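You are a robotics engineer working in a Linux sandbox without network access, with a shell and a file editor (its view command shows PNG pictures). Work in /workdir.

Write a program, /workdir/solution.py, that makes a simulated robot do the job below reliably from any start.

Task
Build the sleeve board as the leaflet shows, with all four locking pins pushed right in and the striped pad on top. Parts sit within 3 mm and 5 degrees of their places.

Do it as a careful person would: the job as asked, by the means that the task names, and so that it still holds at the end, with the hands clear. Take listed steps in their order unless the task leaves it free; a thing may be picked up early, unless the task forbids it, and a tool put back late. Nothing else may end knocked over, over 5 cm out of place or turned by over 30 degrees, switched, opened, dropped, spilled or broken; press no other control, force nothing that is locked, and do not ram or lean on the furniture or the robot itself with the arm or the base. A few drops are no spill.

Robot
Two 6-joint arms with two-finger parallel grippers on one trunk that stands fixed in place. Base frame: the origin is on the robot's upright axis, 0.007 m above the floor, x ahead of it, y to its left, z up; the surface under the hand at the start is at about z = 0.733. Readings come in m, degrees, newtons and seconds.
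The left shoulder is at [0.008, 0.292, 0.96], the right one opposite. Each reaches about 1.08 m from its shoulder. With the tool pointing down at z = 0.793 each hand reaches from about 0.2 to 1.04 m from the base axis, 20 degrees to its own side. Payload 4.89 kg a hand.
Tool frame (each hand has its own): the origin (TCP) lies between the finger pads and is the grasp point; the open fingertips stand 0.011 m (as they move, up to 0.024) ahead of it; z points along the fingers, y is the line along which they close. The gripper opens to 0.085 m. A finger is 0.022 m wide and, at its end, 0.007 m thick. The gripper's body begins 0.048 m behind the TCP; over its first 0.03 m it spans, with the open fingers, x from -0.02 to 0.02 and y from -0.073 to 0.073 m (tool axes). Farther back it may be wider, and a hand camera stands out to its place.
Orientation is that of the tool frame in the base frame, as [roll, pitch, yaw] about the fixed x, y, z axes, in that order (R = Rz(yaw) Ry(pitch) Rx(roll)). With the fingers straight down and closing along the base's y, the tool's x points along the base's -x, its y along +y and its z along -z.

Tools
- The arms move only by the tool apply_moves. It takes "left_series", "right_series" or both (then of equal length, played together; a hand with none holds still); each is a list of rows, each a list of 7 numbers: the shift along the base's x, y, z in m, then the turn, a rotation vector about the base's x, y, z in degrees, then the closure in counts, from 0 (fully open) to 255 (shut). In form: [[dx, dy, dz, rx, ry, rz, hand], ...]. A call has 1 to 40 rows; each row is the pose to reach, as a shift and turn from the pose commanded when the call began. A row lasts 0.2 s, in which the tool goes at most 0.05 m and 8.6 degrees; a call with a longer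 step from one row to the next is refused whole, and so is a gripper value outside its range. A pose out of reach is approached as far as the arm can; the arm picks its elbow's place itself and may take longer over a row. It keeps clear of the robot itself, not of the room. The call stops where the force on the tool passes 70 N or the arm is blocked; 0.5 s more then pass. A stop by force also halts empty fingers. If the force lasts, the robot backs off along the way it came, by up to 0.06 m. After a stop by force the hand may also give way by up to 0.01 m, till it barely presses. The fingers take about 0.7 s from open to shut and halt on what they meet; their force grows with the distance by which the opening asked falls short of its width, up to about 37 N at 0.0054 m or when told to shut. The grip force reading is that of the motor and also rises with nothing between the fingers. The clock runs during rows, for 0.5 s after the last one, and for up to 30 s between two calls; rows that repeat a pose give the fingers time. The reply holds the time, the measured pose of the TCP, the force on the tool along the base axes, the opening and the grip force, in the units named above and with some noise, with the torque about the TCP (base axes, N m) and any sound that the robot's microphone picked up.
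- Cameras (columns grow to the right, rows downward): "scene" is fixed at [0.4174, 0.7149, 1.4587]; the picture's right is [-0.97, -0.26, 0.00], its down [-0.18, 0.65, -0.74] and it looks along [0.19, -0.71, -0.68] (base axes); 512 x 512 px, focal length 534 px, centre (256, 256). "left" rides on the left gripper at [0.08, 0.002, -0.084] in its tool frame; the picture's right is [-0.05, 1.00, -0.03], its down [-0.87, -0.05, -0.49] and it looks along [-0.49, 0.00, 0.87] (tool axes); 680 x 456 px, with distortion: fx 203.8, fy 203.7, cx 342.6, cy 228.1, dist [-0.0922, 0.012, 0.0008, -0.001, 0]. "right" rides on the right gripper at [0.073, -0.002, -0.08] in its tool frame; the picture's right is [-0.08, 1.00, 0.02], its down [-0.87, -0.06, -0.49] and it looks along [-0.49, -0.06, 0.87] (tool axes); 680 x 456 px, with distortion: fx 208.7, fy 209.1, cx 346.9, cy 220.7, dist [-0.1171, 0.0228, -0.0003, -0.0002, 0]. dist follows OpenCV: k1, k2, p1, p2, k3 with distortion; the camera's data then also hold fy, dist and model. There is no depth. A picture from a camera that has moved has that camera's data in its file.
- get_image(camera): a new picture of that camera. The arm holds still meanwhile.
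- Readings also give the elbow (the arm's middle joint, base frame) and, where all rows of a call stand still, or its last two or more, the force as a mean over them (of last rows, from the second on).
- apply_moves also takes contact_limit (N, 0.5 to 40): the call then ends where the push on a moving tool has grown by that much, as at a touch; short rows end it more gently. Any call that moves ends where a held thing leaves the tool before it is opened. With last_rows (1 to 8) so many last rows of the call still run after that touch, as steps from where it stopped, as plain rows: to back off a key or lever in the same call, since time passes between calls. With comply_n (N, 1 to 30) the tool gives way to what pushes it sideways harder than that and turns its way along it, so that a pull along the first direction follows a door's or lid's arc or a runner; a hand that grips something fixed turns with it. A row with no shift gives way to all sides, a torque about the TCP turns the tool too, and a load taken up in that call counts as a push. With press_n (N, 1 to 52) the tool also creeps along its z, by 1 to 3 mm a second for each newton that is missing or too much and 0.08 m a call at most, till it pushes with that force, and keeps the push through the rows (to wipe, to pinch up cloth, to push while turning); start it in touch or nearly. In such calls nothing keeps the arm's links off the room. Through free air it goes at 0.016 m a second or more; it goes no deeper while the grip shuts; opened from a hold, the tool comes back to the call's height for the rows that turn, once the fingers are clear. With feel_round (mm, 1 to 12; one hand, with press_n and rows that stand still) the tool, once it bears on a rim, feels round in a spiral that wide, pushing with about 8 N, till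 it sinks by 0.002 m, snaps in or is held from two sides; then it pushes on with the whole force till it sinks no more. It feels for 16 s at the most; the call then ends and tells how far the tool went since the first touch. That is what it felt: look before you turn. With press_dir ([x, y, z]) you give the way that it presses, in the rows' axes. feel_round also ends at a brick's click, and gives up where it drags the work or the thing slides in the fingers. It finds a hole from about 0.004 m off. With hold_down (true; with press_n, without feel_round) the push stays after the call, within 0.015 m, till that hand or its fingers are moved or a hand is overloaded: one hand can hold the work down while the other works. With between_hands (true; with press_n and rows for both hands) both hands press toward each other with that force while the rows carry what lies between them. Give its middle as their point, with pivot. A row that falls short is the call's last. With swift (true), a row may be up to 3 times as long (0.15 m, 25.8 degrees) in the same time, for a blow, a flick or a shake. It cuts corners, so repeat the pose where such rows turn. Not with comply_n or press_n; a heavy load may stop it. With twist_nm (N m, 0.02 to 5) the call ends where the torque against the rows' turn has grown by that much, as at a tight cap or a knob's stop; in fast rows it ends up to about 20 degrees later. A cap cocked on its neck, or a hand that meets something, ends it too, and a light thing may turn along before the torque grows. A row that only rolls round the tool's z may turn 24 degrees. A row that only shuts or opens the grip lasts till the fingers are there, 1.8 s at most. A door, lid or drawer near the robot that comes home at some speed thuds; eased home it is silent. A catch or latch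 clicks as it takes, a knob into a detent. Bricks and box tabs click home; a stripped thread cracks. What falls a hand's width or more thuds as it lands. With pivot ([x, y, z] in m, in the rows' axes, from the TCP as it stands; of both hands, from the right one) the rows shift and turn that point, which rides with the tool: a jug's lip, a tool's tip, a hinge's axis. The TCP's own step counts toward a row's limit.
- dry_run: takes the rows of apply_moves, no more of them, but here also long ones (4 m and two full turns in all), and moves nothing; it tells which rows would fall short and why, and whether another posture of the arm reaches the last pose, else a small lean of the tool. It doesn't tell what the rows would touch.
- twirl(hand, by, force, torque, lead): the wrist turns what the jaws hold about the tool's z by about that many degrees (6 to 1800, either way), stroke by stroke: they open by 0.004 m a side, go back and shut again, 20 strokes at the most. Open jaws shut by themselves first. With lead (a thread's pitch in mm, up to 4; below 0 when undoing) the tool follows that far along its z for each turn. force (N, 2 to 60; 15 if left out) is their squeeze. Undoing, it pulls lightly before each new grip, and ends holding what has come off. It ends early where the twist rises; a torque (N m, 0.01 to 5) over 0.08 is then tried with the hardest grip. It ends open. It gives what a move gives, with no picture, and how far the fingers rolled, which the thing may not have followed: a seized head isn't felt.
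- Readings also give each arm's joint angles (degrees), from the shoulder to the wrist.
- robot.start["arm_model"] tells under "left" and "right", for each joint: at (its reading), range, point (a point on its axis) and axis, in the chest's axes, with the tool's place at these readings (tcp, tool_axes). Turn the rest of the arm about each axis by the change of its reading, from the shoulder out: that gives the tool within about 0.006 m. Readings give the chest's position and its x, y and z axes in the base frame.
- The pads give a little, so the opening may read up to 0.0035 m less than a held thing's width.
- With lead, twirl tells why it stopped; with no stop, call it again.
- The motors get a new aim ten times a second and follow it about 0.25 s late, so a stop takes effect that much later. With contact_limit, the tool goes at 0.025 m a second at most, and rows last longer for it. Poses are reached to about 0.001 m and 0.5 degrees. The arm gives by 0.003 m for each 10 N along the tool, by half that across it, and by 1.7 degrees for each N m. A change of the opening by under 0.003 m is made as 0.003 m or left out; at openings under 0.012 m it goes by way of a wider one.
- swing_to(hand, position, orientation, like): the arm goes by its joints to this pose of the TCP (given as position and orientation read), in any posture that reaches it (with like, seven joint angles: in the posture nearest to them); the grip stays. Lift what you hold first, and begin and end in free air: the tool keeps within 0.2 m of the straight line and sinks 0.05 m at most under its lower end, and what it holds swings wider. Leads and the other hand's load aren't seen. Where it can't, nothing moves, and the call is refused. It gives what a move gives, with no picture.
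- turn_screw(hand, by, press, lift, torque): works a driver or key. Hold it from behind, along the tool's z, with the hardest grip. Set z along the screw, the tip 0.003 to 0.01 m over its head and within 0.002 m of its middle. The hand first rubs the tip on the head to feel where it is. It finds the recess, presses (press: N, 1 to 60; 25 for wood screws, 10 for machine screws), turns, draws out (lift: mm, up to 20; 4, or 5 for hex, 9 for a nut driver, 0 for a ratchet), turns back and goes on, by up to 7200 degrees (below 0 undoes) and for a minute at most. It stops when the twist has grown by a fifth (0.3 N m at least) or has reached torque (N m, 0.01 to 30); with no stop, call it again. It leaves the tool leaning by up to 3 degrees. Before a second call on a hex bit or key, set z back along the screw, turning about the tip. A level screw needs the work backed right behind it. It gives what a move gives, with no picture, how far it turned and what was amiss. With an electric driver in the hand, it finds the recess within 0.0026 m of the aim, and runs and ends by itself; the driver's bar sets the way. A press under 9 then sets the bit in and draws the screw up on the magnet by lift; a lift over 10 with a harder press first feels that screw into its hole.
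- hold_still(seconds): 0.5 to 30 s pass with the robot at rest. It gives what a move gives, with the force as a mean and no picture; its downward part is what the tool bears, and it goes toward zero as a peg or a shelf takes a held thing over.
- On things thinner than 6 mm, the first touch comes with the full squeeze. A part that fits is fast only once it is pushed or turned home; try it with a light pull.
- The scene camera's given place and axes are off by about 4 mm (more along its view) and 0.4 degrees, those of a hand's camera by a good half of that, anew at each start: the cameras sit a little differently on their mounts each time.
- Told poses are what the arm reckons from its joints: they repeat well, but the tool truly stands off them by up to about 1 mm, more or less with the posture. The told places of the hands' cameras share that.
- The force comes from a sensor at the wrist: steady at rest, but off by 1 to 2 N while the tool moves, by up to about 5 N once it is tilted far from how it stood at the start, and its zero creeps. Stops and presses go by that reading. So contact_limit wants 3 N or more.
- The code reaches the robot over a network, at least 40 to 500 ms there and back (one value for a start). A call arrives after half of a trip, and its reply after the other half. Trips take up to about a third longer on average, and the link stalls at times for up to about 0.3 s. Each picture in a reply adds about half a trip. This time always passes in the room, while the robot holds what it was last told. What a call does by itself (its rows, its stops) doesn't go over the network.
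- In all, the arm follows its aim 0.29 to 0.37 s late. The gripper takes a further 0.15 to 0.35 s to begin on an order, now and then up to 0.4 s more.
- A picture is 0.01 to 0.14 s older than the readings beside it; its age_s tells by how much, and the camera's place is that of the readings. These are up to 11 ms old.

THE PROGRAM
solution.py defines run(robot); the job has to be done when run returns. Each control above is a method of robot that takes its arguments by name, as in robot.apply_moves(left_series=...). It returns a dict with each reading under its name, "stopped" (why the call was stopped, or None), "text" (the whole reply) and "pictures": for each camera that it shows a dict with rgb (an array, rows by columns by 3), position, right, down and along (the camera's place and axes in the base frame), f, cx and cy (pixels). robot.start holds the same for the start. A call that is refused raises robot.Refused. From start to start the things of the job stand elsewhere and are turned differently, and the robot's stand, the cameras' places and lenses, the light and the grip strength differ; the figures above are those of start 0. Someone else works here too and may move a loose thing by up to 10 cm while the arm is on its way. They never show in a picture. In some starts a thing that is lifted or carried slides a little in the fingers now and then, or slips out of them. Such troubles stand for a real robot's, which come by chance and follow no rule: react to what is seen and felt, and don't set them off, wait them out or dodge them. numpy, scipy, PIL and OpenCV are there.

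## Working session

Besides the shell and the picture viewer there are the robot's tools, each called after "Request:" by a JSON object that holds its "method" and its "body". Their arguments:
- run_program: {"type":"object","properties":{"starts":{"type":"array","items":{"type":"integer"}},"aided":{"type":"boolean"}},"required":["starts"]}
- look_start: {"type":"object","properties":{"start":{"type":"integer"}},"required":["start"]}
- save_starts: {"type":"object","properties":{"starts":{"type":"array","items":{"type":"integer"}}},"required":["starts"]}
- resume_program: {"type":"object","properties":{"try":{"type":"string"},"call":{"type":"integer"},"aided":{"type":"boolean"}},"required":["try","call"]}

Start 0 reads:
clock: 0.0
left_position: [0.5556, 0.0756, 1.0422]
left_orientation: [-180.0, 0.0, 180.0]
left_force: [0.0, 0.0, 0.0]
left_ft_torque: [0.0, 0.0, 0.0]
left_width: 0.0851
left_grasp_force: 0.1
left_joint angles: [22.0, 14.5, 0.0, 88.3, 102.8, 90.0, 22.0]
left_elbow: [0.156, 0.3742, 1.3709]
right_position: [0.5944, -0.3127, 0.994]
right_orientation: [-179.9, 0.1, -180.0]
right_force: [0.0, 0.0, 0.0]
right_ft_torque: [0.0, 0.0, 0.0]
right_width: 0.0851
right_grasp_force: 0.0
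right_joint angles: [-2.9, 8.6, 0.0, 103.0, 111.7, 90.1, -2.8]
right_elbow: [0.1241, -0.416, 1.3801]
chest position: [0.0002, 0.0, 0.9599]
chest axes: [[1.0, 0.0002, 0.0], [-0.0002, 1.0, 0.0], [0.0, 0.0, 1.0]]
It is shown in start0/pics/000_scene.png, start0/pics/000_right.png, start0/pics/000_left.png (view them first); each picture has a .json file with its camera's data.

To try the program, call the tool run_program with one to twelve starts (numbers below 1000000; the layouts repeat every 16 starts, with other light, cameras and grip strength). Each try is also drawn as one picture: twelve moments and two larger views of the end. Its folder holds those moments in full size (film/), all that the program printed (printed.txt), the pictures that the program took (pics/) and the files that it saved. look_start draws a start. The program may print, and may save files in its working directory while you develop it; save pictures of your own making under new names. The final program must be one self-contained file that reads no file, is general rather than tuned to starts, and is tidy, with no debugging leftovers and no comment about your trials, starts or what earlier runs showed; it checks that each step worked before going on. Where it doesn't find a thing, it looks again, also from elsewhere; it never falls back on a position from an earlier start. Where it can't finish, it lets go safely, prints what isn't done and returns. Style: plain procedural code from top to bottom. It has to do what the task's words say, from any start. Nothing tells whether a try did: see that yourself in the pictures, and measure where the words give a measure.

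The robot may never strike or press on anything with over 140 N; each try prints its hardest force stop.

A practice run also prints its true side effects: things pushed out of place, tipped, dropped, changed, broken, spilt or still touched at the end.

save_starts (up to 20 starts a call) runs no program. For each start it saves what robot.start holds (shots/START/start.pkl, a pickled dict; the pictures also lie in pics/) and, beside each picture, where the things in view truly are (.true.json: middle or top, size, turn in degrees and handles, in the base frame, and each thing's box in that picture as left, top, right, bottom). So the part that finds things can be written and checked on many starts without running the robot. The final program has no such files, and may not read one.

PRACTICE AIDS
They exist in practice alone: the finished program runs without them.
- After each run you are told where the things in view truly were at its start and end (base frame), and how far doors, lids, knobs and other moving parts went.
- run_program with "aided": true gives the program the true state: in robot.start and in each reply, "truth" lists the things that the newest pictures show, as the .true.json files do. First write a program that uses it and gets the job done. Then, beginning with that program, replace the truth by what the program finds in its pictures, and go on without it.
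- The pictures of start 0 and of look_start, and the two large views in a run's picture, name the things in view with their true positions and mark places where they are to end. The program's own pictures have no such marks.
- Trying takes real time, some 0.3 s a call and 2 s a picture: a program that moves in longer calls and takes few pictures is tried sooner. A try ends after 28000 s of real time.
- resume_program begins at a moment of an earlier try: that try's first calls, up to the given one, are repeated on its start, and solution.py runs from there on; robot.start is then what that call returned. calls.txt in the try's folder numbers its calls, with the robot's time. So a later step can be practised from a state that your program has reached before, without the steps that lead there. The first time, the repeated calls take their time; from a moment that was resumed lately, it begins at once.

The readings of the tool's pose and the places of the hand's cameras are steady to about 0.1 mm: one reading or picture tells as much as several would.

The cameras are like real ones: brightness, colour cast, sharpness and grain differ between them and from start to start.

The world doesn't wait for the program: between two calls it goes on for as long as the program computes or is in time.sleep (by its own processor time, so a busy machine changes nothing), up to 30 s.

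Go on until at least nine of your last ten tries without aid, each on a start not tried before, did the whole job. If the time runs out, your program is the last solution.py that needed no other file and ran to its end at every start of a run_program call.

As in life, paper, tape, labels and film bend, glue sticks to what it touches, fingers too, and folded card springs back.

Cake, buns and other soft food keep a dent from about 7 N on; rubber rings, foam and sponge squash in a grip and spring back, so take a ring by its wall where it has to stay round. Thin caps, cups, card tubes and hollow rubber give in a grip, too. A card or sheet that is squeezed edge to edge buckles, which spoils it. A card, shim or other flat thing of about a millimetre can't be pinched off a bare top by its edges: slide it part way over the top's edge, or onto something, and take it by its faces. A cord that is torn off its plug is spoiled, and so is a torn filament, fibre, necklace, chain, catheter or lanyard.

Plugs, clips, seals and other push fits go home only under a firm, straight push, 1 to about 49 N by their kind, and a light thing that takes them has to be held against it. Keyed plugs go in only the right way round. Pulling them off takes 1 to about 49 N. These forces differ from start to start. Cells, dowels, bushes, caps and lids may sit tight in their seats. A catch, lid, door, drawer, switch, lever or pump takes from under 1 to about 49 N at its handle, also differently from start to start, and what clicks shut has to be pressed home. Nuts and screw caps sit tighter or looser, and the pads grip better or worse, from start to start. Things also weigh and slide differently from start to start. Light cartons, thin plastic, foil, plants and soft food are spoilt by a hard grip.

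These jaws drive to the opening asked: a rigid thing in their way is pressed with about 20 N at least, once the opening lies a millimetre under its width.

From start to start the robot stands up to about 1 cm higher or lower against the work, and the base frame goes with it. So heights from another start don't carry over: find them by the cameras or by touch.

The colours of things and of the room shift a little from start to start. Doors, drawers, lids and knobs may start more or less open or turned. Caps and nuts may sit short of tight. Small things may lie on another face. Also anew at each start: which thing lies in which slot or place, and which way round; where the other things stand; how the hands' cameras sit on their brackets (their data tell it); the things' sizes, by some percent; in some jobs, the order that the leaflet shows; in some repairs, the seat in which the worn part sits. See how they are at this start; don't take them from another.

```bash
cd /workdir && ls -laR . | head -50 && for f in start0/pics/*.json; do echo $f; cat $f; echo; done; nproc; free -g
```

```text
.:
total 16
drwxr-xr-x  4 agent agent 4096 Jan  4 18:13 .
drwxr-xr-x 22 root  root  4096 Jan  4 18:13 ..
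drwxr-xr-x  2 agent agent 4096 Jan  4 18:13 pics
drwxr-xr-x  3 agent agent 4096 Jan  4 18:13 start0

./pics:
total 8
drwxr-xr-x 2 agent agent 4096 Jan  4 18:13 .
drwxr-xr-x 4 agent agent 4096 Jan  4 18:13 ..

./start0:
total 12
drwxr-xr-x 3 agent agent 4096 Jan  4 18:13 .
drwxr-xr-x 4 agent agent 4096 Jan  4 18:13 ..
drwxr-xr-x 2 agent agent 4096 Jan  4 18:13 pics

./start0/pics:
total 1064
drwxr-xr-x 2 agent agent   4096 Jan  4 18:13 .
drwxr-xr-x 3 agent agent   4096 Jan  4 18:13 ..
-rw-r--r-- 1 agent agent    274 Jan  1  1970 000_left.json
-rw-r--r-- 1 agent agent 356682 Jan  1  1970 000_left.png
-rw-r--r-- 1 agent agent    279 Jan  1  1970 000_right.json
-rw-r--r-- 1 agent agent 359532 Jan  1  1970 000_right.png
-rw-r--r-- 1 agent agent    199 Jan  1  1970 000_scene.json
-rw-r--r-- 1 agent agent 345318 Jan  1  1970 000_scene.png
start0/pics/000_left.json
{"position": [0.4748, 0.0766, 1.1274], "right": [0.0452, 0.9986, 0.0294], "down": [0.8706, -0.0538, 0.489], "along": [0.4899, 0.0035, -0.8718], "f": 203.8, "cx": 342.6, "cy": 228.1, "fy": 203.7, "dist": [-0.0922, 0.012, 0.0008, -0.001, 0], "model": "radial", "age_s": 0.046}
start0/pics/000_right.json
{"position": [0.5213, -0.315, 1.0736], "right": [0.0811, 0.9965, -0.0211], "down": [0.8704, -0.0606, 0.4885], "along": [0.4855, -0.058, -0.8724], "f": 208.7, "cx": 346.9, "cy": 220.7, "fy": 209.1, "dist": [-0.1171, 0.0228, -0.0003, -0.0002, 0], "model": "radial", "age_s": 0.036}
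start0/pics/000_scene.json
{"position": [0.4174, 0.7149, 1.4587], "right": [-0.9652, -0.2616, 0.0], "down": [-0.1769, 0.6525, -0.7368], "along": [0.1928, -0.7111, -0.6761], "f": 534.4, "cx": 256.0, "cy": 256.0, "age_s": 0.071}
2
               total        used        free      shared  buff/cache   available
Mem:               3           0           3           0           0           3
Swap:              0           0           0
```

View /workdir/start0/pics/000_scene.png

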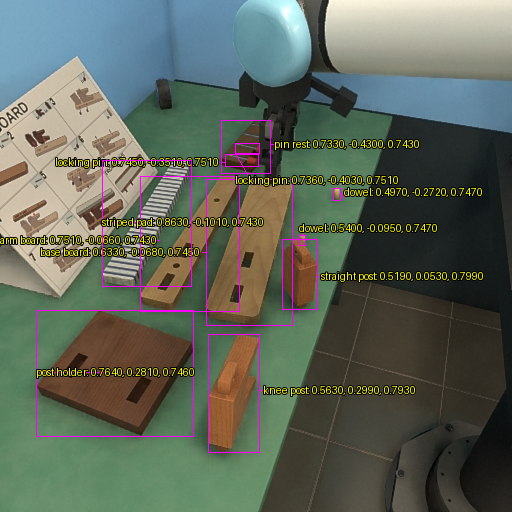

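View /workdir/start0/pics/000_right.png

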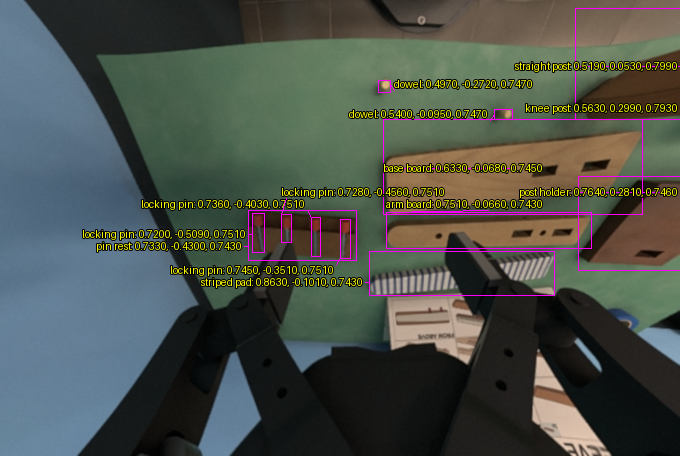

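View /workdir/start0/pics/000_left.png

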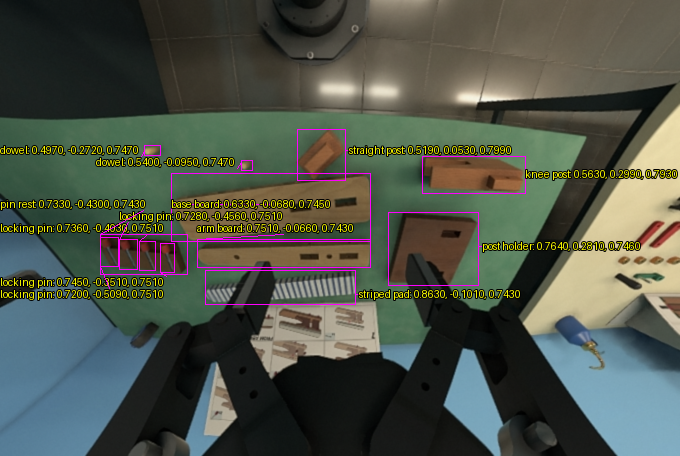

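Request:
{"method": "save_starts", "body": {"starts": [0,1,2,3,4,5,6,7,8,9,10,11,12,13,14,15]}}

```text
shots/0: start.pkl, pics/000_scene.true.json, pics/000_right.true.json, pics/000_left.true.json
shots/1: start.pkl, pics/000_scene.true.json, pics/000_right.true.json, pics/000_left.true.json
shots/2: start.pkl, pics/000_scene.true.json, pics/000_right.true.json, pics/000_left.true.json
shots/3: start.pkl, pics/000_scene.true.json, pics/000_right.true.json, pics/000_left.true.json
shots/4: start.pkl, pics/000_scene.true.json, pics/000_right.true.json, pics/000_left.true.json
shots/5: start.pkl, pics/000_scene.true.json, pics/000_right.true.json, pics/000_left.true.json
shots/6: start.pkl, pics/000_scene.true.json, pics/000_right.true.json, pics/000_left.true.json
shots/7: start.pkl, pics/000_scene.true.json, pics/000_right.true.json, pics/000_left.true.json
shots/8: start.pkl, pics/000_scene.true.json, pics/000_right.true.json, pics/000_left.true.json
shots/9: start.pkl, pics/000_scene.true.json, pics/000_right.true.json, pics/000_left.true.json
shots/10: start.pkl, pics/000_scene.true.json, pics/000_right.true.json, pics/000_left.true.json
shots/11: start.pkl, pics/000_scene.true.json, pics/000_right.true.json, pics/000_left.true.json
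shots/12: start.pkl, pics/000_scene.true.json, pics/000_right.true.json, pics/000_left.true.json
shots/13: start.pkl, pics/000_scene.true.json, pics/000_right.true.json, pics/000_left.true.json
shots/14: start.pkl, pics/000_scene.true.json, pics/000_right.true.json, pics/000_left.true.json
shots/15: start.pkl, pics/000_scene.true.json, pics/000_right.true.json, pics/000_left.true.json
```

```bash
cd /workdir && ls -R shots/0; cat shots/0/pics/000_left.true.json; echo; python3 -c "
import pickle
d=pickle.load(open('shots/0/start.pkl','rb'))
for k,v in d.items():
    if k!='pictures': print(k,':',v)
print({k:{kk:(vv if kk!='rgb' else vv.shape) for kk,vv in v.items()} for k,v in d['pictures'].items()})
"; python3 -V; pip list 2>/dev/null
```

```text
shots/0:
pics
start.pkl

shots/0/pics:
000_left.json
000_left.png
000_left.true.json
000_right.json
000_right.png
000_right.true.json
000_scene.json
000_scene.png
000_scene.true.json
{"time_s": 0.0, "things": [{"name": "base board", "centre": [0.633, -0.068, 0.745], "size": [0.405, 0.096, 0.025], "yaw": -87.0, "tilt": 0, "foot_top_z": [0.733, 0.757], "box": [171, 173, 370, 241]}, {"name": "straight post", "centre": [0.519, 0.053, 0.799], "size": [0.06, 0.034, 0.132], "yaw": 129.0, "tilt": 0, "foot_top_z": [0.733, 0.865], "box": [297, 129, 345, 180]}, {"name": "knee post", "centre": [0.563, 0.299, 0.793], "size": [0.136, 0.034, 0.132], "yaw": -90.0, "tilt": 13, "foot_top_z": [0.712, 0.873], "box": [422, 156, 525, 193]}, {"name": "arm board", "centre": [0.751, -0.066, 0.743], "size": [0.405, 0.064, 0.021], "yaw": -93.0, "tilt": 0, "foot_top_z": [0.733, 0.754], "box": [197, 239, 370, 267]}, {"name": "locking pin", "centre": [0.745, -0.351, 0.751], "size": [0.017, 0.017, 0.085], "yaw": -99.0, "tilt": 90, "foot_top_z": [0.742, 0.759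], "box": [160, 243, 174, 272]}, {"name": "locking pin", "centre": [0.736, -0.403, 0.751], "size": [0.017, 0.017, 0.085], "yaw": -99.0, "tilt": 90, "foot_top_z": [0.742, 0.759], "box": [139, 241, 155, 270]}, {"name": "locking pin", "centre": [0.728, -0.456, 0.751], "size": [0.017, 0.017, 0.085], "yaw": -99.0, "tilt": 90, "foot_top_z": [0.742, 0.759], "box": [119, 239, 137, 269]}, {"name": "locking pin", "centre": [0.72, -0.509, 0.751], "size": [0.017, 0.017, 0.085], "yaw": -99.0, "tilt": 90, "foot_top_z": [0.742, 0.759], "box": [100, 237, 118, 266]}, {"name": "dowel", "centre": [0.54, -0.095, 0.747], "size": [0.013, 0.013, 0.028], "yaw": 176.0, "tilt": 0, "foot_top_z": [0.733, 0.76], "box": [241, 160, 252, 170]}, {"name": "dowel", "centre": [0.497, -0.272, 0.747], "size": [0.013, 0.013, 0.028], "yaw": 139.0, "tilt": 0, "foot_top_z": [0.733, 0.76], "box": [144, 145, 160, 155]}, {"name": "striped pad", "centre": [0.863, -0.101, 0.743], "size": [0.405, 0.064, 0.021], "yaw": -87.0, "tilt": 0, "foot_top_z": [0.733, 0.754], "box": [205, 270, 355, 304]}, {"name": "pin rest", "centre": [0.733, -0.43, 0.743], "size": [0.203, 0.083, 0.021], "yaw": -99.0, "tilt": 0, "foot_top_z": [0.733, 0.754], "box": [100, 234, 187, 274]}, {"name": "post holder", "centre": [0.764, 0.281, 0.746], "size": [0.165, 0.181, 0.027], "yaw": -97.0, "tilt": 0, "foot_top_z": [0.733, 0.759], "box": [388, 212, 478, 285]}]}
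stopped : None
text : clock: 0.0
left_position: [0.5556, 0.0756, 1.0422]
left_orientation: [-180.0, 0.0, 180.0]
left_force: [0.0, 0.0, 0.0]
left_ft_torque: [0.0, 0.0, 0.0]
left_width: 0.0851
left_grasp_force: 0.1
left_joint angles: [22.0, 14.5, 0.0, 88.3, 102.8, 90.0, 22.0]
left_elbow: [0.156, 0.3742, 1.3709]
right_position: [0.5944, -0.3127, 0.994]
right_orientation: [-179.9, 0.1, -180.0]
right_force: [0.0, 0.0, 0.0]
right_ft_torque: [0.0, 0.0, 0.0]
right_width: 0.0851
right_grasp_force: 0.0
right_joint angles: [-2.9, 8.6, 0.0, 103.0, 111.7, 90.1, -2.8]
right_elbow: [0.1241, -0.416, 1.3801]
chest position: [0.0002, 0.0, 0.9599]
chest axes: [[1.0, 0.0002, 0.0], [-0.0002, 1.0, 0.0], [0.0, 0.0, 1.0]]
clock : 0.0
left_position : [0.5556, 0.0756, 1.0422]
left_orientation : [-180.0, 0.0, 180.0]
left_force : [0.0, 0.0, 0.0]
left_ft_torque : [0.0, 0.0, 0.0]
left_width : 0.0851
left_grasp_force : 0.1
left_joint angles : [22.0, 14.5, 0.0, 88.3, 102.8, 90.0, 22.0]
left_elbow : [0.156, 0.3742, 1.3709]
right_position : [0.5944, -0.3127, 0.994]
right_orientation : [-179.9, 0.1, -180.0]
right_force : [0.0, 0.0, 0.0]
right_ft_torque : [0.0, 0.0, 0.0]
right_width : 0.0851
right_grasp_force : 0.0
right_joint angles : [-2.9, 8.6, 0.0, 103.0, 111.7, 90.1, -2.8]
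right_elbow : [0.1241, -0.416, 1.3801]
chest position : [0.0002, 0.0, 0.9599]
chest axes : [[1.0, 0.0002, 0.0], [-0.0002, 1.0, 0.0], [0.0, 0.0, 1.0]]
arm_model : {'left': {'at': [21.99, 14.5, 0.0, 88.35, 102.84, 90.01, 22.01], 'range': [[-170.0, 170.0], [-95.0, 112.0], [0.0, 0.0], [2.0, 164.0], [-66.0, 273.0], [-170.0, 170.0], [-175.0, 175.0]], 'point': [[0.06, 0.42, 0.0], [0.0083, 0.292, 0.0], [0.0083, 0.292, 0.0], [0.156, 0.3737, 0.4115], [0.5104, 0.2305, 0.3243], [0.4628, 0.1128, 0.3243], [0.5556, 0.0754, 0.2243]], 'axis': [[0.0, 0.0, -1.0], [0.3745, 0.9272, 0.0], [0.0, 0.0, 0.0], [0.3745, 0.9272, 0.0], [-0.3745, -0.9272, 0.0], [0.9272, -0.3745, -0.0001], [0.0, -0.0003, 1.0]], 'slides': [False, False, False, False, False, False, False], 'tcp': [0.5556, 0.0754, 0.0823], 'tool_axes': [[-1.0, -0.0003, 0.0], [-0.0003, 1.0, 0.0003], [0.0, 0.0003, -1.0]]}, 'right': {'at': [-2.88, 8.57, 0.0, 103.04, 111.67, 90.05, -2.83], 'range': [[-170.0, 170.0], [-95.0, 112.0], [0.0, 0.0], [2.0, 164.0], [-66.0, 273.0], [-170.0, 170.0], [-175.0, 175.0]], 'point': [[0.06, -0.42, 0.0], [0.0669, -0.2822, 0.0], [0.0669, -0.2822, 0.0], [0.1236, -0.4162, 0.4203], [0.4876, -0.4345, 0.2759], [0.494, -0.3077, 0.2759], [0.594, -0.3128, 0.176]], 'axis': [[0.0, 0.0, 1.0], [0.0502, 0.9987, 0.0], [0.0, 0.0, 0.0], [0.0502, 0.9987, 0.0], [-0.0502, -0.9987, 0.0], [-0.9987, 0.0502, -0.0011], [0.0011, -0.001, -1.0]], 'slides': [False, False, False, False, False, False, False], 'tcp': [0.5941, -0.3129, 0.034], 'tool_axes': [[-1.0, 0.0009, -0.0011], [0.0009, 1.0, -0.001], [0.0011, -0.001, -1.0]]}}
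{'scene': {'position': array([0.4174, 0.7149, 1.4587]), 'right': array([-0.9652, -0.2616,  0.    ]), 'down': array([-0.1769,  0.6525, -0.7368]), 'along': array([ 0.1928, -0.7111, -0.6761]), 'f': 534.4, 'cx': 256.0, 'cy': 256.0, 'age_s': 0.071, 'rgb': (512, 512, 3)}, 'right': {'position': array([ 0.5213, -0.315 ,  1.0736]), 'right': array([ 0.0811,  0.9965, -0.0211]), 'down': array([ 0.8704, -0.0606,  0.4885]), 'along': array([ 0.4855, -0.058 , -0.8724]), 'f': 208.7, 'cx': 346.9, 'cy': 220.7, 'fy': 209.1, 'dist': array([-0.1171,  0.0228, -0.0003, -0.0002,  0.    ]), 'model': 'radial', 'age_s': 0.036, 'rgb': (456, 680, 3)}, 'left': {'position': array([0.4748, 0.0766, 1.1274]), 'right': array([0.0452, 0.9986, 0.0294]), 'down': array([ 0.8706, -0.0538,  0.489 ]), 'along': array([ 0.4899,  0.0035, -0.8718]), 'f': 203.8, 'cx': 342.6, 'cy': 228.1, 'fy': 203.7, 'dist': array([-0.0922,  0.012 ,  0.0008, -0.001 ,  0.    ]), 'model': 'radial', 'age_s': 0.046, 'rgb': (456, 680, 3)}}
Python 3.13.15
```

```bash
cd /workdir && python3 -c "
import cv2, scipy, numpy; print(cv2.__version__, scipy.__version__, numpy.__version__)
import importlib
for m in ['matplotlib','sklearn','skimage','torch','numba']:
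    try: importlib.import_module(m); print(m,'yes')
    except Exception as e: print(m,'no')
"
mkdir -p v; python3 -c "
import cv2, numpy as np
for cam in ['scene','left','right']:
  for g in range(0,16,4):
    ims=[cv2.imread(f'shots/{i}/pics/000_{cam}.png') for i in range(g,g+4)]
    cv2.imwrite(f'v/{cam}_{g}.png', np.vstack([np.hstack(ims[:2]),np.hstack(ims[2:])]))
"
python3 -c "
import json
for i in range(16):
    seen={}
    for c in ['left','right','scene']:
        for t in json.load(open(f'shots/{i}/pics/000_{c}.true.json'))['things']:
            seen[(t['name'],tuple(t['centre']))]=t
    print('start',i)
    for k,t in sorted(seen.items()):
        print('  ',t['name'],t['centre'],t['size'],t['yaw'],t['tilt'],t['foot_top_z'], {a:b for a,b in t.items() if a not in ('name','centre','size','yaw','tilt','foot_top_z','box')} or '')
"
```

```text
4.12.0 1.16.1 2.3.5
matplotlib no
sklearn no
skimage no
torch no
numba no
start 0
   arm board [0.751, -0.066, 0.743] [0.405, 0.064, 0.021] -93.0 0 [0.733, 0.754] 
   base board [0.633, -0.068, 0.745] [0.405, 0.096, 0.025] -87.0 0 [0.733, 0.757] 
   dowel [0.497, -0.272, 0.747] [0.013, 0.013, 0.028] 139.0 0 [0.733, 0.76] 
   dowel [0.54, -0.095, 0.747] [0.013, 0.013, 0.028] 176.0 0 [0.733, 0.76] 
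   knee post [0.563, 0.299, 0.793] [0.136, 0.034, 0.132] -90.0 13 [0.712, 0.873] 
   locking pin [0.72, -0.509, 0.751] [0.017, 0.017, 0.085] -99.0 90 [0.742, 0.759] 
   locking pin [0.728, -0.456, 0.751] [0.017, 0.017, 0.085] -99.0 90 [0.742, 0.759] 
   locking pin [0.736, -0.403, 0.751] [0.017, 0.017, 0.085] -99.0 90 [0.742, 0.759] 
   locking pin [0.745, -0.351, 0.751] [0.017, 0.017, 0.085] -99.0 90 [0.742, 0.759] 
   pin rest [0.733, -0.43, 0.743] [0.203, 0.083, 0.021] -99.0 0 [0.733, 0.754] 
   post holder [0.764, 0.281, 0.746] [0.165, 0.181, 0.027] -97.0 0 [0.733, 0.759] 
   straight post [0.519, 0.053, 0.799] [0.06, 0.034, 0.132] 129.0 0 [0.733, 0.865] 
   striped pad [0.863, -0.101, 0.743] [0.405, 0.064, 0.021] -87.0 0 [0.733, 0.754] 
start 1
   arm board [0.682, 0.036, 0.759] [0.367, 0.058, 0.019] -96.0 0 [0.75, 0.769] 
   base board [0.473, 0.058, 0.761] [0.367, 0.087, 0.022] -106.0 0 [0.75, 0.772] 
   dowel [0.618, -0.228, 0.762] [0.012, 0.012, 0.025] 172.0 0 [0.749, 0.775] 
   dowel [0.673, -0.302, 0.762] [0.012, 0.012, 0.025] 60.0 0 [0.749, 0.775] 
   knee post [0.814, 0.333, 0.765] [0.124, 0.031, 0.12] -107.0 90 [0.749, 0.78] 
   locking pin [0.412, -0.221, 0.766] [0.015, 0.015, 0.077] -63.0 90 [0.758, 0.774] 
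   locking pin [0.433, -0.264, 0.766] [0.015, 0.015, 0.077] -63.0 90 [0.758, 0.774] 
   locking pin [0.455, -0.307, 0.766] [0.015, 0.015, 0.077] -63.0 90 [0.758, 0.774] 
   locking pin [0.477, -0.35, 0.766] [0.015, 0.015, 0.077] -63.0 90 [0.758, 0.774] 
   pin rest [0.445, -0.285, 0.759] [0.183, 0.075, 0.019] -63.0 0 [0.75, 0.769] 
   post holder [0.581, 0.484, 0.762] [0.15, 0.164, 0.024] -107.0 0 [0.749, 0.774] 
   sleeve board leaflet [0.874, 0.004, 0.876] [0.399, 0.183, 0.252] -99.0 0 [0.75, 1.002] 
   straight post [0.452, 0.304, 0.809] [0.054, 0.031, 0.12] -112.0 0 [0.749, 0.869] 
   striped pad [0.614, 0.116, 0.759] [0.367, 0.058, 0.019] -94.0 0 [0.75, 0.769] 
   tape measure [0.882, -0.463, 0.783] [0.07, 0.034, 0.067] -131.0 0 [0.749, 0.817] 
start 2
   arm board [0.872, -0.018, 0.752] [0.391, 0.061, 0.021] -88.0 0 [0.742, 0.762] 
   base board [0.74, -0.002, 0.753] [0.391, 0.093, 0.024] -80.0 0 [0.742, 0.765] 
   dowel [0.83, -0.362, 0.755] [0.012, 0.012, 0.027] 48.0 0 [0.742, 0.768] 
   dowel [0.856, -0.398, 0.755] [0.012, 0.012, 0.027] -102.0 0 [0.742, 0.768] 
   knee post [0.74, 0.569, 0.758] [0.132, 0.033, 0.127] -112.0 90 [0.742, 0.774] 
   locking pin [0.709, -0.278, 0.759] [0.016, 0.016, 0.082] -87.0 90 [0.751, 0.767] 
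   locking pin [0.713, -0.329, 0.759] [0.016, 0.016, 0.082] -87.0 90 [0.751, 0.767] 
   locking pin [0.716, -0.38, 0.759] [0.016, 0.016, 0.082] -87.0 90 [0.751, 0.767] 
   locking pin [0.719, -0.432, 0.759] [0.016, 0.016, 0.082] -87.0 90 [0.751, 0.767] 
   pin rest [0.715, -0.355, 0.752] [0.195, 0.08, 0.021] -87.0 0 [0.742, 0.762] 
   post holder [0.746, 0.374, 0.754] [0.159, 0.175, 0.026] -93.0 0 [0.742, 0.767] 
   straight post [0.652, 0.239, 0.805] [0.058, 0.033, 0.127] 179.0 0 [0.742, 0.869] 
   striped pad [0.952, 0.041, 0.752] [0.391, 0.061, 0.021] -90.0 0 [0.742, 0.762] 
start 3
   arm board [0.942, 0.052, 0.75] [0.36, 0.057, 0.019] 91.0 0 [0.741, 0.76] 
   base board [0.687, -0.016, 0.752] [0.36, 0.085, 0.022] -96.0 0 [0.741, 0.763] 
   dowel [0.687, -0.233, 0.753] [0.011, 0.011, 0.025] 150.0 0 [0.741, 0.766] 
   dowel [1.008, -0.163, 0.753] [0.011, 0.011, 0.025] 117.0 0 [0.741, 0.766] 
   knee post [0.565, 0.287, 0.756] [0.121, 0.03, 0.117] 69.0 90 [0.741, 0.771] 
   locking pin [0.703, -0.318, 0.757] [0.015, 0.015, 0.076] -77.0 90 [0.749, 0.765] 
   locking pin [0.713, -0.364, 0.757] [0.015, 0.015, 0.076] -77.0 90 [0.749, 0.765] 
   locking pin [0.724, -0.41, 0.757] [0.015, 0.015, 0.076] -77.0 90 [0.749, 0.765] 
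   locking pin [0.734, -0.457, 0.757] [0.015, 0.015, 0.076] -77.0 90 [0.749, 0.765] 
   pin rest [0.719, -0.387, 0.75] [0.18, 0.074, 0.019] -77.0 0 [0.741, 0.76] 
   post holder [0.715, 0.387, 0.753] [0.147, 0.161, 0.024] -127.0 0 [0.741, 0.765] 
   straight post [0.884, 0.296, 0.8] [0.053, 0.03, 0.117] -71.0 0 [0.741, 0.858] 
   striped pad [0.833, 0.017, 0.75] [0.36, 0.057, 0.019] -88.0 0 [0.741, 0.76] 
start 4
   arm board [0.865, 0.078, 0.747] [0.38, 0.06, 0.02] -92.0 0 [0.737, 0.757] 
   base board [0.751, 0.05, 0.749] [0.38, 0.09, 0.023] -87.0 0 [0.737, 0.76] 
   dowel [0.806, -0.434, 0.75] [0.012, 0.012, 0.026] -40.0 0 [0.737, 0.763] 
   dowel [0.863, -0.283, 0.75] [0.012, 0.012, 0.026] 173.0 0 [0.737, 0.763] 
   knee post [0.944, 0.522, 0.793] [0.128, 0.032, 0.124] 99.0 13 [0.718, 0.869] 
   locking pin [0.677, -0.32, 0.754] [0.016, 0.016, 0.08] -127.0 90 [0.746, 0.762] 
   locking pin [0.707, -0.28, 0.754] [0.016, 0.016, 0.08] -127.0 90 [0.746, 0.762] 
   locking pin [0.737, -0.241, 0.754] [0.016, 0.016, 0.08] -127.0 90 [0.746, 0.762] 
   locking pin [0.767, -0.201, 0.754] [0.016, 0.016, 0.08] -127.0 90 [0.746, 0.762] 
   pin rest [0.723, -0.261, 0.747] [0.19, 0.078, 0.02] -127.0 0 [0.737, 0.757] 
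   straight post [0.653, 0.352, 0.799] [0.056, 0.032, 0.124] 9.0 0 [0.737, 0.861] 
   striped pad [0.985, -0.051, 0.747] [0.38, 0.06, 0.02] -79.0 0 [0.737, 0.757] 
start 5
   arm board [0.528, 0.076, 0.748] [0.364, 0.057, 0.019] -89.0 0 [0.738, 0.757] 
   base board [0.407, 0.06, 0.749] [0.364, 0.086, 0.022] -92.0 0 [0.738, 0.76] 
   dowel [0.297, 0.027, 0.75] [0.011, 0.011, 0.025] 27.0 0 [0.738, 0.763] 
   dowel [0.326, -0.224, 0.75] [0.011, 0.011, 0.025] -9.0 0 [0.738, 0.763] 
   knee post [0.584, 0.325, 0.753] [0.122, 0.031, 0.119] 58.0 90 [0.738, 0.769] 
   locking pin [0.49, -0.24, 0.754] [0.015, 0.015, 0.077] -43.0 90 [0.747, 0.762] 
   locking pin [0.525, -0.272, 0.754] [0.015, 0.015, 0.077] -43.0 90 [0.747, 0.762] 
   locking pin [0.56, -0.304, 0.754] [0.015, 0.015, 0.077] -43.0 90 [0.747, 0.762] 
   locking pin [0.596, -0.337, 0.754] [0.015, 0.015, 0.077] -43.0 90 [0.747, 0.762] 
   pin rest [0.543, -0.287, 0.748] [0.182, 0.075, 0.019] -43.0 0 [0.738, 0.757] 
   post holder [0.48, 0.444, 0.75] [0.148, 0.163, 0.024] -106.0 0 [0.738, 0.762] 
   sleeve board leaflet [0.805, 0.114, 0.874] [0.431, 0.197, 0.272] -88.0 0 [0.738, 1.01] 
   straight post [0.335, 0.337, 0.797] [0.054, 0.031, 0.119] 104.0 0 [0.738, 0.857] 
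   striped pad [0.616, 0.045, 0.748] [0.364, 0.057, 0.019] -84.0 0 [0.738, 0.757] 
   tape measure [0.905, -0.414, 0.774] [0.077, 0.03, 0.071] -72.0 1 [0.738, 0.809] 
start 6
   arm board [0.8, 0.036, 0.742] [0.354, 0.056, 0.019] -87.0 0 [0.733, 0.752] 
   base board [0.644, -0.037, 0.744] [0.354, 0.084, 0.021] -96.0 0 [0.733, 0.755] 
   dowel [0.597, -0.28, 0.745] [0.011, 0.011, 0.024] 96.0 0 [0.733, 0.757] 
   dowel [0.931, -0.315, 0.745] [0.011, 0.011, 0.024] -55.0 0 [0.733, 0.757] 
   knee post [0.926, 0.373, 0.748] [0.119, 0.03, 0.116] 109.0 90 [0.733, 0.763] 
   locking pin [0.725, -0.29, 0.749] [0.015, 0.015, 0.075] -74.0 90 [0.741, 0.756] 
   locking pin [0.738, -0.335, 0.749] [0.015, 0.015, 0.075] -74.0 90 [0.741, 0.756] 
   locking pin [0.751, -0.379, 0.749] [0.015, 0.015, 0.075] -74.0 90 [0.741, 0.756] 
   locking pin [0.764, -0.424, 0.749] [0.015, 0.015, 0.075] -74.0 90 [0.741, 0.756] 
   pin rest [0.746, -0.357, 0.742] [0.177, 0.073, 0.019] -74.0 0 [0.733, 0.752] 
   post holder [0.729, 0.353, 0.745] [0.145, 0.159, 0.023] -39.0 0 [0.733, 0.756] 
   straight post [0.893, 0.221, 0.791] [0.052, 0.03, 0.116] 55.0 0 [0.733, 0.849] 
   striped pad [0.903, -0.019, 0.742] [0.354, 0.056, 0.019] -86.0 0 [0.733, 0.752] 
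start 7
   arm board [0.842, 0.019, 0.758] [0.409, 0.064, 0.022] 90.0 0 [0.748, 0.769] 
   base board [0.619, 0.041, 0.76] [0.409, 0.097, 0.025] -81.0 0 [0.748, 0.772] 
   dowel [0.51, -0.282, 0.762] [0.013, 0.013, 0.028] 135.0 0 [0.748, 0.776] 
   dowel [0.587, -0.225, 0.762] [0.013, 0.013, 0.028] -50.0 0 [0.748, 0.776] 
   knee post [0.474, 0.366, 0.808] [0.138, 0.034, 0.134] 101.0 13 [0.727, 0.889] 
   locking pin [0.71, -0.397, 0.766] [0.017, 0.017, 0.086] -97.0 90 [0.757, 0.775] 
   locking pin [0.716, -0.343, 0.766] [0.017, 0.017, 0.086] -97.0 90 [0.757, 0.775] 
   locking pin [0.723, -0.29, 0.766] [0.017, 0.017, 0.086] -97.0 90 [0.757, 0.775] 
   locking pin [0.729, -0.236, 0.766] [0.017, 0.017, 0.086] -97.0 90 [0.757, 0.775] 
   pin rest [0.721, -0.317, 0.758] [0.205, 0.084, 0.022] -97.0 0 [0.748, 0.769] 
   post holder [0.615, 0.417, 0.761] [0.167, 0.183, 0.027] -81.0 0 [0.748, 0.775] 
   sleeve board leaflet [0.988, -0.005, 0.873] [0.398, 0.183, 0.252] -88.0 0 [0.748, 0.999] 
   straight post [0.796, 0.296, 0.814] [0.06, 0.034, 0.134] 55.0 0 [0.748, 0.881] 
   striped pad [0.748, 0.033, 0.758] [0.409, 0.064, 0.022] 94.0 0 [0.748, 0.769] 
start 8
   arm board [0.71, 0.066, 0.75] [0.386, 0.061, 0.02] -80.0 0 [0.74, 0.76] 
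   base board [0.558, 0.073, 0.752] [0.386, 0.092, 0.023] 83.0 0 [0.74, 0.763] 
   dowel [0.558, -0.207, 0.753] [0.012, 0.012, 0.026] 121.0 0 [0.74, 0.766] 
   dowel [0.878, -0.274, 0.753] [0.012, 0.012, 0.026] 170.0 0 [0.74, 0.766] 
   knee post [0.456, 0.332, 0.797] [0.13, 0.033, 0.126] -122.0 13 [0.721, 0.874] 
   locking pin [0.638, -0.266, 0.757] [0.016, 0.016, 0.081] -74.0 90 [0.749, 0.765] 
   locking pin [0.652, -0.314, 0.757] [0.016, 0.016, 0.081] -74.0 90 [0.749, 0.765] 
   locking pin [0.666, -0.363, 0.757] [0.016, 0.016, 0.081] -74.0 90 [0.749, 0.765] 
   locking pin [0.68, -0.412, 0.757] [0.016, 0.016, 0.081] -74.0 90 [0.749, 0.765] 
   pin rest [0.66, -0.339, 0.75] [0.193, 0.079, 0.02] -74.0 0 [0.74, 0.76] 
   post holder [0.647, 0.405, 0.753] [0.158, 0.173, 0.025] 138.0 180 [0.74, 0.765] 
   straight post [0.895, 0.312, 0.803] [0.057, 0.033, 0.126] -12.0 0 [0.74, 0.866] 
   striped pad [0.804, 0.056, 0.75] [0.386, 0.061, 0.02] -87.0 0 [0.74, 0.76] 
start 9
   arm board [0.738, -0.024, 0.742] [0.405, 0.064, 0.021] -86.0 0 [0.731, 0.752] 
   base board [0.634, -0.066, 0.743] [0.405, 0.096, 0.025] -81.0 0 [0.731, 0.756] 
   dowel [0.508, -0.185, 0.745] [0.013, 0.013, 0.028] 168.0 0 [0.731, 0.759] 
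   dowel [0.677, -0.357, 0.745] [0.013, 0.013, 0.028] -65.0 0 [0.731, 0.759] 
   knee post [0.681, 0.351, 0.802] [0.136, 0.034, 0.132] -105.0 5 [0.73, 0.874] 
   locking pin [0.512, -0.348, 0.749] [0.017, 0.017, 0.085] -64.0 90 [0.741, 0.758] 
   locking pin [0.535, -0.396, 0.749] [0.017, 0.017, 0.085] -64.0 90 [0.741, 0.758] 
   locking pin [0.559, -0.444, 0.749] [0.017, 0.017, 0.085] -64.0 90 [0.741, 0.758] 
   locking pin [0.582, -0.492, 0.749] [0.017, 0.017, 0.085] -64.0 90 [0.741, 0.758] 
   pin rest [0.548, -0.419, 0.742] [0.203, 0.083, 0.021] -64.0 0 [0.731, 0.752] 
   post holder [0.583, 0.289, 0.744] [0.165, 0.181, 0.027] 64.0 180 [0.731, 0.758] 
   straight post [0.512, 0.123, 0.797] [0.06, 0.034, 0.132] -115.0 0 [0.731, 0.863] 
   striped pad [0.839, -0.032, 0.742] [0.405, 0.064, 0.021] -97.0 0 [0.731, 0.752] 
start 10
   arm board [0.526, 0.044, 0.759] [0.389, 0.061, 0.02] -90.0 0 [0.749, 0.769] 
   base board [0.397, 0.045, 0.761] [0.389, 0.092, 0.024] -87.0 0 [0.749, 0.772] 
   dowel [0.461, -0.216, 0.762] [0.012, 0.012, 0.027] 171.0 0 [0.749, 0.776] 
   dowel [0.501, -0.263, 0.762] [0.012, 0.012, 0.027] -70.0 0 [0.749, 0.776] 
   knee post [0.619, 0.299, 0.807] [0.131, 0.033, 0.127] -123.0 13 [0.729, 0.884] 
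   locking pin [0.354, -0.209, 0.766] [0.016, 0.016, 0.082] -84.0 90 [0.758, 0.775] 
   locking pin [0.359, -0.26, 0.766] [0.016, 0.016, 0.082] -84.0 90 [0.758, 0.775] 
   locking pin [0.364, -0.311, 0.766] [0.016, 0.016, 0.082] -84.0 90 [0.758, 0.775] 
   locking pin [0.369, -0.362, 0.766] [0.016, 0.016, 0.082] -84.0 90 [0.758, 0.775] 
   pin rest [0.363, -0.285, 0.759] [0.195, 0.08, 0.02] -84.0 0 [0.749, 0.769] 
   sleeve board leaflet [0.784, -0.093, 0.875] [0.4, 0.183, 0.253] -92.0 0 [0.749, 1.002] 
   straight post [0.329, 0.41, 0.812] [0.057, 0.033, 0.127] 118.0 0 [0.749, 0.876] 
   striped pad [0.634, 0.018, 0.759] [0.389, 0.061, 0.02] -96.0 0 [0.749, 0.769] 
   tape measure [0.838, -0.488, 0.781] [0.067, 0.034, 0.065] -56.0 0 [0.749, 0.814] 
start 11
   arm board [0.672, -0.12, 0.754] [0.38, 0.06, 0.02] -114.0 0 [0.744, 0.764] 
   base board [0.541, -0.083, 0.755] [0.38, 0.09, 0.023] -97.0 0 [0.744, 0.767] 
   dowel [0.644, -0.382, 0.757] [0.012, 0.012, 0.026] 164.0 0 [0.744, 0.77] 
   dowel [0.685, -0.367, 0.757] [0.012, 0.012, 0.026] -47.0 0 [0.744, 0.77] 
   knee post [0.773, 0.333, 0.809] [0.128, 0.032, 0.124] -63.0 4 [0.743, 0.875] 
   locking pin [0.482, -0.483, 0.761] [0.016, 0.016, 0.08] -98.0 90 [0.753, 0.769] 
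   locking pin [0.489, -0.434, 0.761] [0.016, 0.016, 0.08] -98.0 90 [0.753, 0.769] 
   locking pin [0.495, -0.384, 0.761] [0.016, 0.016, 0.08] -98.0 90 [0.753, 0.769] 
   locking pin [0.502, -0.334, 0.761] [0.016, 0.016, 0.08] -98.0 90 [0.753, 0.769] 
   pin rest [0.493, -0.409, 0.754] [0.19, 0.078, 0.02] -98.0 0 [0.744, 0.764] 
   post holder [0.822, 0.235, 0.756] [0.155, 0.17, 0.025] -56.0 0 [0.744, 0.769] 
   straight post [0.549, 0.28, 0.806] [0.056, 0.032, 0.124] -48.0 0 [0.744, 0.868] 
   striped pad [0.77, -0.137, 0.754] [0.38, 0.06, 0.02] -110.0 0 [0.744, 0.764] 
start 12
   arm board [0.717, -0.101, 0.756] [0.399, 0.063, 0.021] -93.0 0 [0.745, 0.766] 
   base board [0.591, -0.097, 0.757] [0.399, 0.095, 0.024] -81.0 0 [0.745, 0.769] 
   dowel [0.493, -0.315, 0.759] [0.013, 0.013, 0.027] -25.0 0 [0.745, 0.772] 
   dowel [0.825, -0.425, 0.759] [0.013, 0.013, 0.027] -88.0 0 [0.745, 0.772] 
   knee post [0.512, 0.237, 0.804] [0.134, 0.034, 0.13] 127.0 13 [0.725, 0.883] 
   locking pin [0.475, -0.554, 0.763] [0.017, 0.017, 0.084] -117.0 90 [0.754, 0.771] 
   locking pin [0.499, -0.507, 0.763] [0.017, 0.017, 0.084] -118.0 90 [0.754, 0.771] 
   locking pin [0.523, -0.46, 0.763] [0.017, 0.017, 0.084] -117.0 90 [0.754, 0.771] 
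   locking pin [0.547, -0.414, 0.763] [0.017, 0.017, 0.084] -117.0 90 [0.754, 0.771] 
   pin rest [0.512, -0.484, 0.755] [0.2, 0.082, 0.021] -117.0 0 [0.745, 0.766] 
   straight post [0.812, 0.181, 0.81] [0.059, 0.034, 0.13] 64.0 0 [0.745, 0.875] 
   striped pad [0.794, -0.114, 0.755] [0.399, 0.063, 0.021] -94.0 0 [0.745, 0.766] 
start 13
   arm board [0.827, 0.035, 0.755] [0.409, 0.064, 0.022] 86.0 0 [0.744, 0.766] 
   base board [0.59, 0.043, 0.757] [0.409, 0.097, 0.025] -97.0 0 [0.744, 0.769] 
   dowel [0.548, -0.41, 0.758] [0.013, 0.013, 0.028] -51.0 0 [0.744, 0.772] 
   dowel [0.799, -0.299, 0.758] [0.013, 0.013, 0.028] 139.0 0 [0.744, 0.772] 
   knee post [0.757, 0.393, 0.805] [0.138, 0.034, 0.134] 78.0 13 [0.724, 0.886] 
   locking pin [0.638, -0.453, 0.763] [0.017, 0.017, 0.086] -91.0 90 [0.754, 0.771] 
   locking pin [0.639, -0.399, 0.763] [0.017, 0.017, 0.086] -91.0 90 [0.754, 0.771] 
   locking pin [0.641, -0.345, 0.763] [0.017, 0.017, 0.086] -91.0 90 [0.754, 0.771] 
   locking pin [0.642, -0.291, 0.763] [0.017, 0.017, 0.086] -92.0 90 [0.754, 0.771] 
   pin rest [0.641, -0.372, 0.755] [0.205, 0.084, 0.022] -91.0 0 [0.744, 0.766] 
   post holder [0.591, 0.378, 0.758] [0.167, 0.183, 0.027] -103.0 0 [0.744, 0.771] 
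   straight post [0.482, 0.109, 0.811] [0.06, 0.034, 0.134] -111.0 0 [0.744, 0.878] 
   striped pad [0.729, 0.015, 0.755] [0.409, 0.064, 0.022] -87.0 0 [0.744, 0.766] 
start 14
   arm board [0.776, -0.016, 0.756] [0.381, 0.06, 0.02] -86.0 0 [0.746, 0.766] 
   base board [0.671, -0.025, 0.758] [0.381, 0.09, 0.023] -85.0 0 [0.746, 0.769] 
   dowel [0.795, -0.459, 0.759] [0.012, 0.012, 0.026] -90.0 0 [0.746, 0.772] 
   dowel [0.875, -0.276, 0.759] [0.012, 0.012, 0.026] -159.0 0 [0.746, 0.772] 
   knee post [0.547, 0.29, 0.762] [0.128, 0.032, 0.124] 79.0 90 [0.746, 0.778] 
   locking pin [0.698, -0.292, 0.763] [0.016, 0.016, 0.08] -83.0 90 [0.755, 0.771] 
   locking pin [0.704, -0.342, 0.763] [0.016, 0.016, 0.08] -83.0 90 [0.755, 0.771] 
   locking pin [0.71, -0.392, 0.763] [0.016, 0.016, 0.08] -83.0 90 [0.755, 0.771] 
   locking pin [0.716, -0.441, 0.763] [0.016, 0.016, 0.08] -83.0 90 [0.755, 0.771] 
   pin rest [0.708, -0.367, 0.756] [0.191, 0.078, 0.02] -83.0 0 [0.746, 0.766] 
   post holder [0.72, 0.342, 0.759] [0.155, 0.171, 0.025] -85.0 0 [0.746, 0.771] 
   straight post [0.868, 0.291, 0.808] [0.056, 0.032, 0.124] -173.0 0 [0.746, 0.87] 
   striped pad [0.89, -0.043, 0.756] [0.381, 0.06, 0.02] -86.0 0 [0.746, 0.766] 
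start 15
   arm board [0.835, -0.076, 0.747] [0.385, 0.061, 0.02] -95.0 0 [0.737, 0.757] 
   base board [0.637, -0.029, 0.749] [0.385, 0.091, 0.023] -105.0 0 [0.737, 0.76] 
   dowel [0.614, -0.265, 0.75] [0.012, 0.012, 0.026] 93.0 0 [0.737, 0.763] 
   dowel [0.827, -0.351, 0.75] [0.012, 0.012, 0.026] 150.0 0 [0.737, 0.763] 
   knee post [0.812, 0.398, 0.794] [0.13, 0.032, 0.126] -12.0 13 [0.718, 0.87] 
   locking pin [0.683, -0.516, 0.754] [0.016, 0.016, 0.081] -91.0 90 [0.746, 0.762] 
   locking pin [0.684, -0.465, 0.754] [0.016, 0.016, 0.081] -91.0 90 [0.746, 0.762] 
   locking pin [0.685, -0.415, 0.754] [0.016, 0.016, 0.081] -91.0 90 [0.746, 0.762] 
   locking pin [0.687, -0.364, 0.754] [0.016, 0.016, 0.081] -91.0 90 [0.746, 0.762] 
   pin rest [0.686, -0.44, 0.747] [0.193, 0.079, 0.02] -91.0 0 [0.737, 0.757] 
   post holder [0.717, 0.288, 0.75] [0.157, 0.172, 0.025] -98.0 0 [0.737, 0.762] 
   straight post [0.87, 0.257, 0.8] [0.057, 0.032, 0.126] -106.0 0 [0.737, 0.863] 
   striped pad [0.733, -0.082, 0.747] [0.385, 0.061, 0.02] -102.0 0 [0.737, 0.757] 
```

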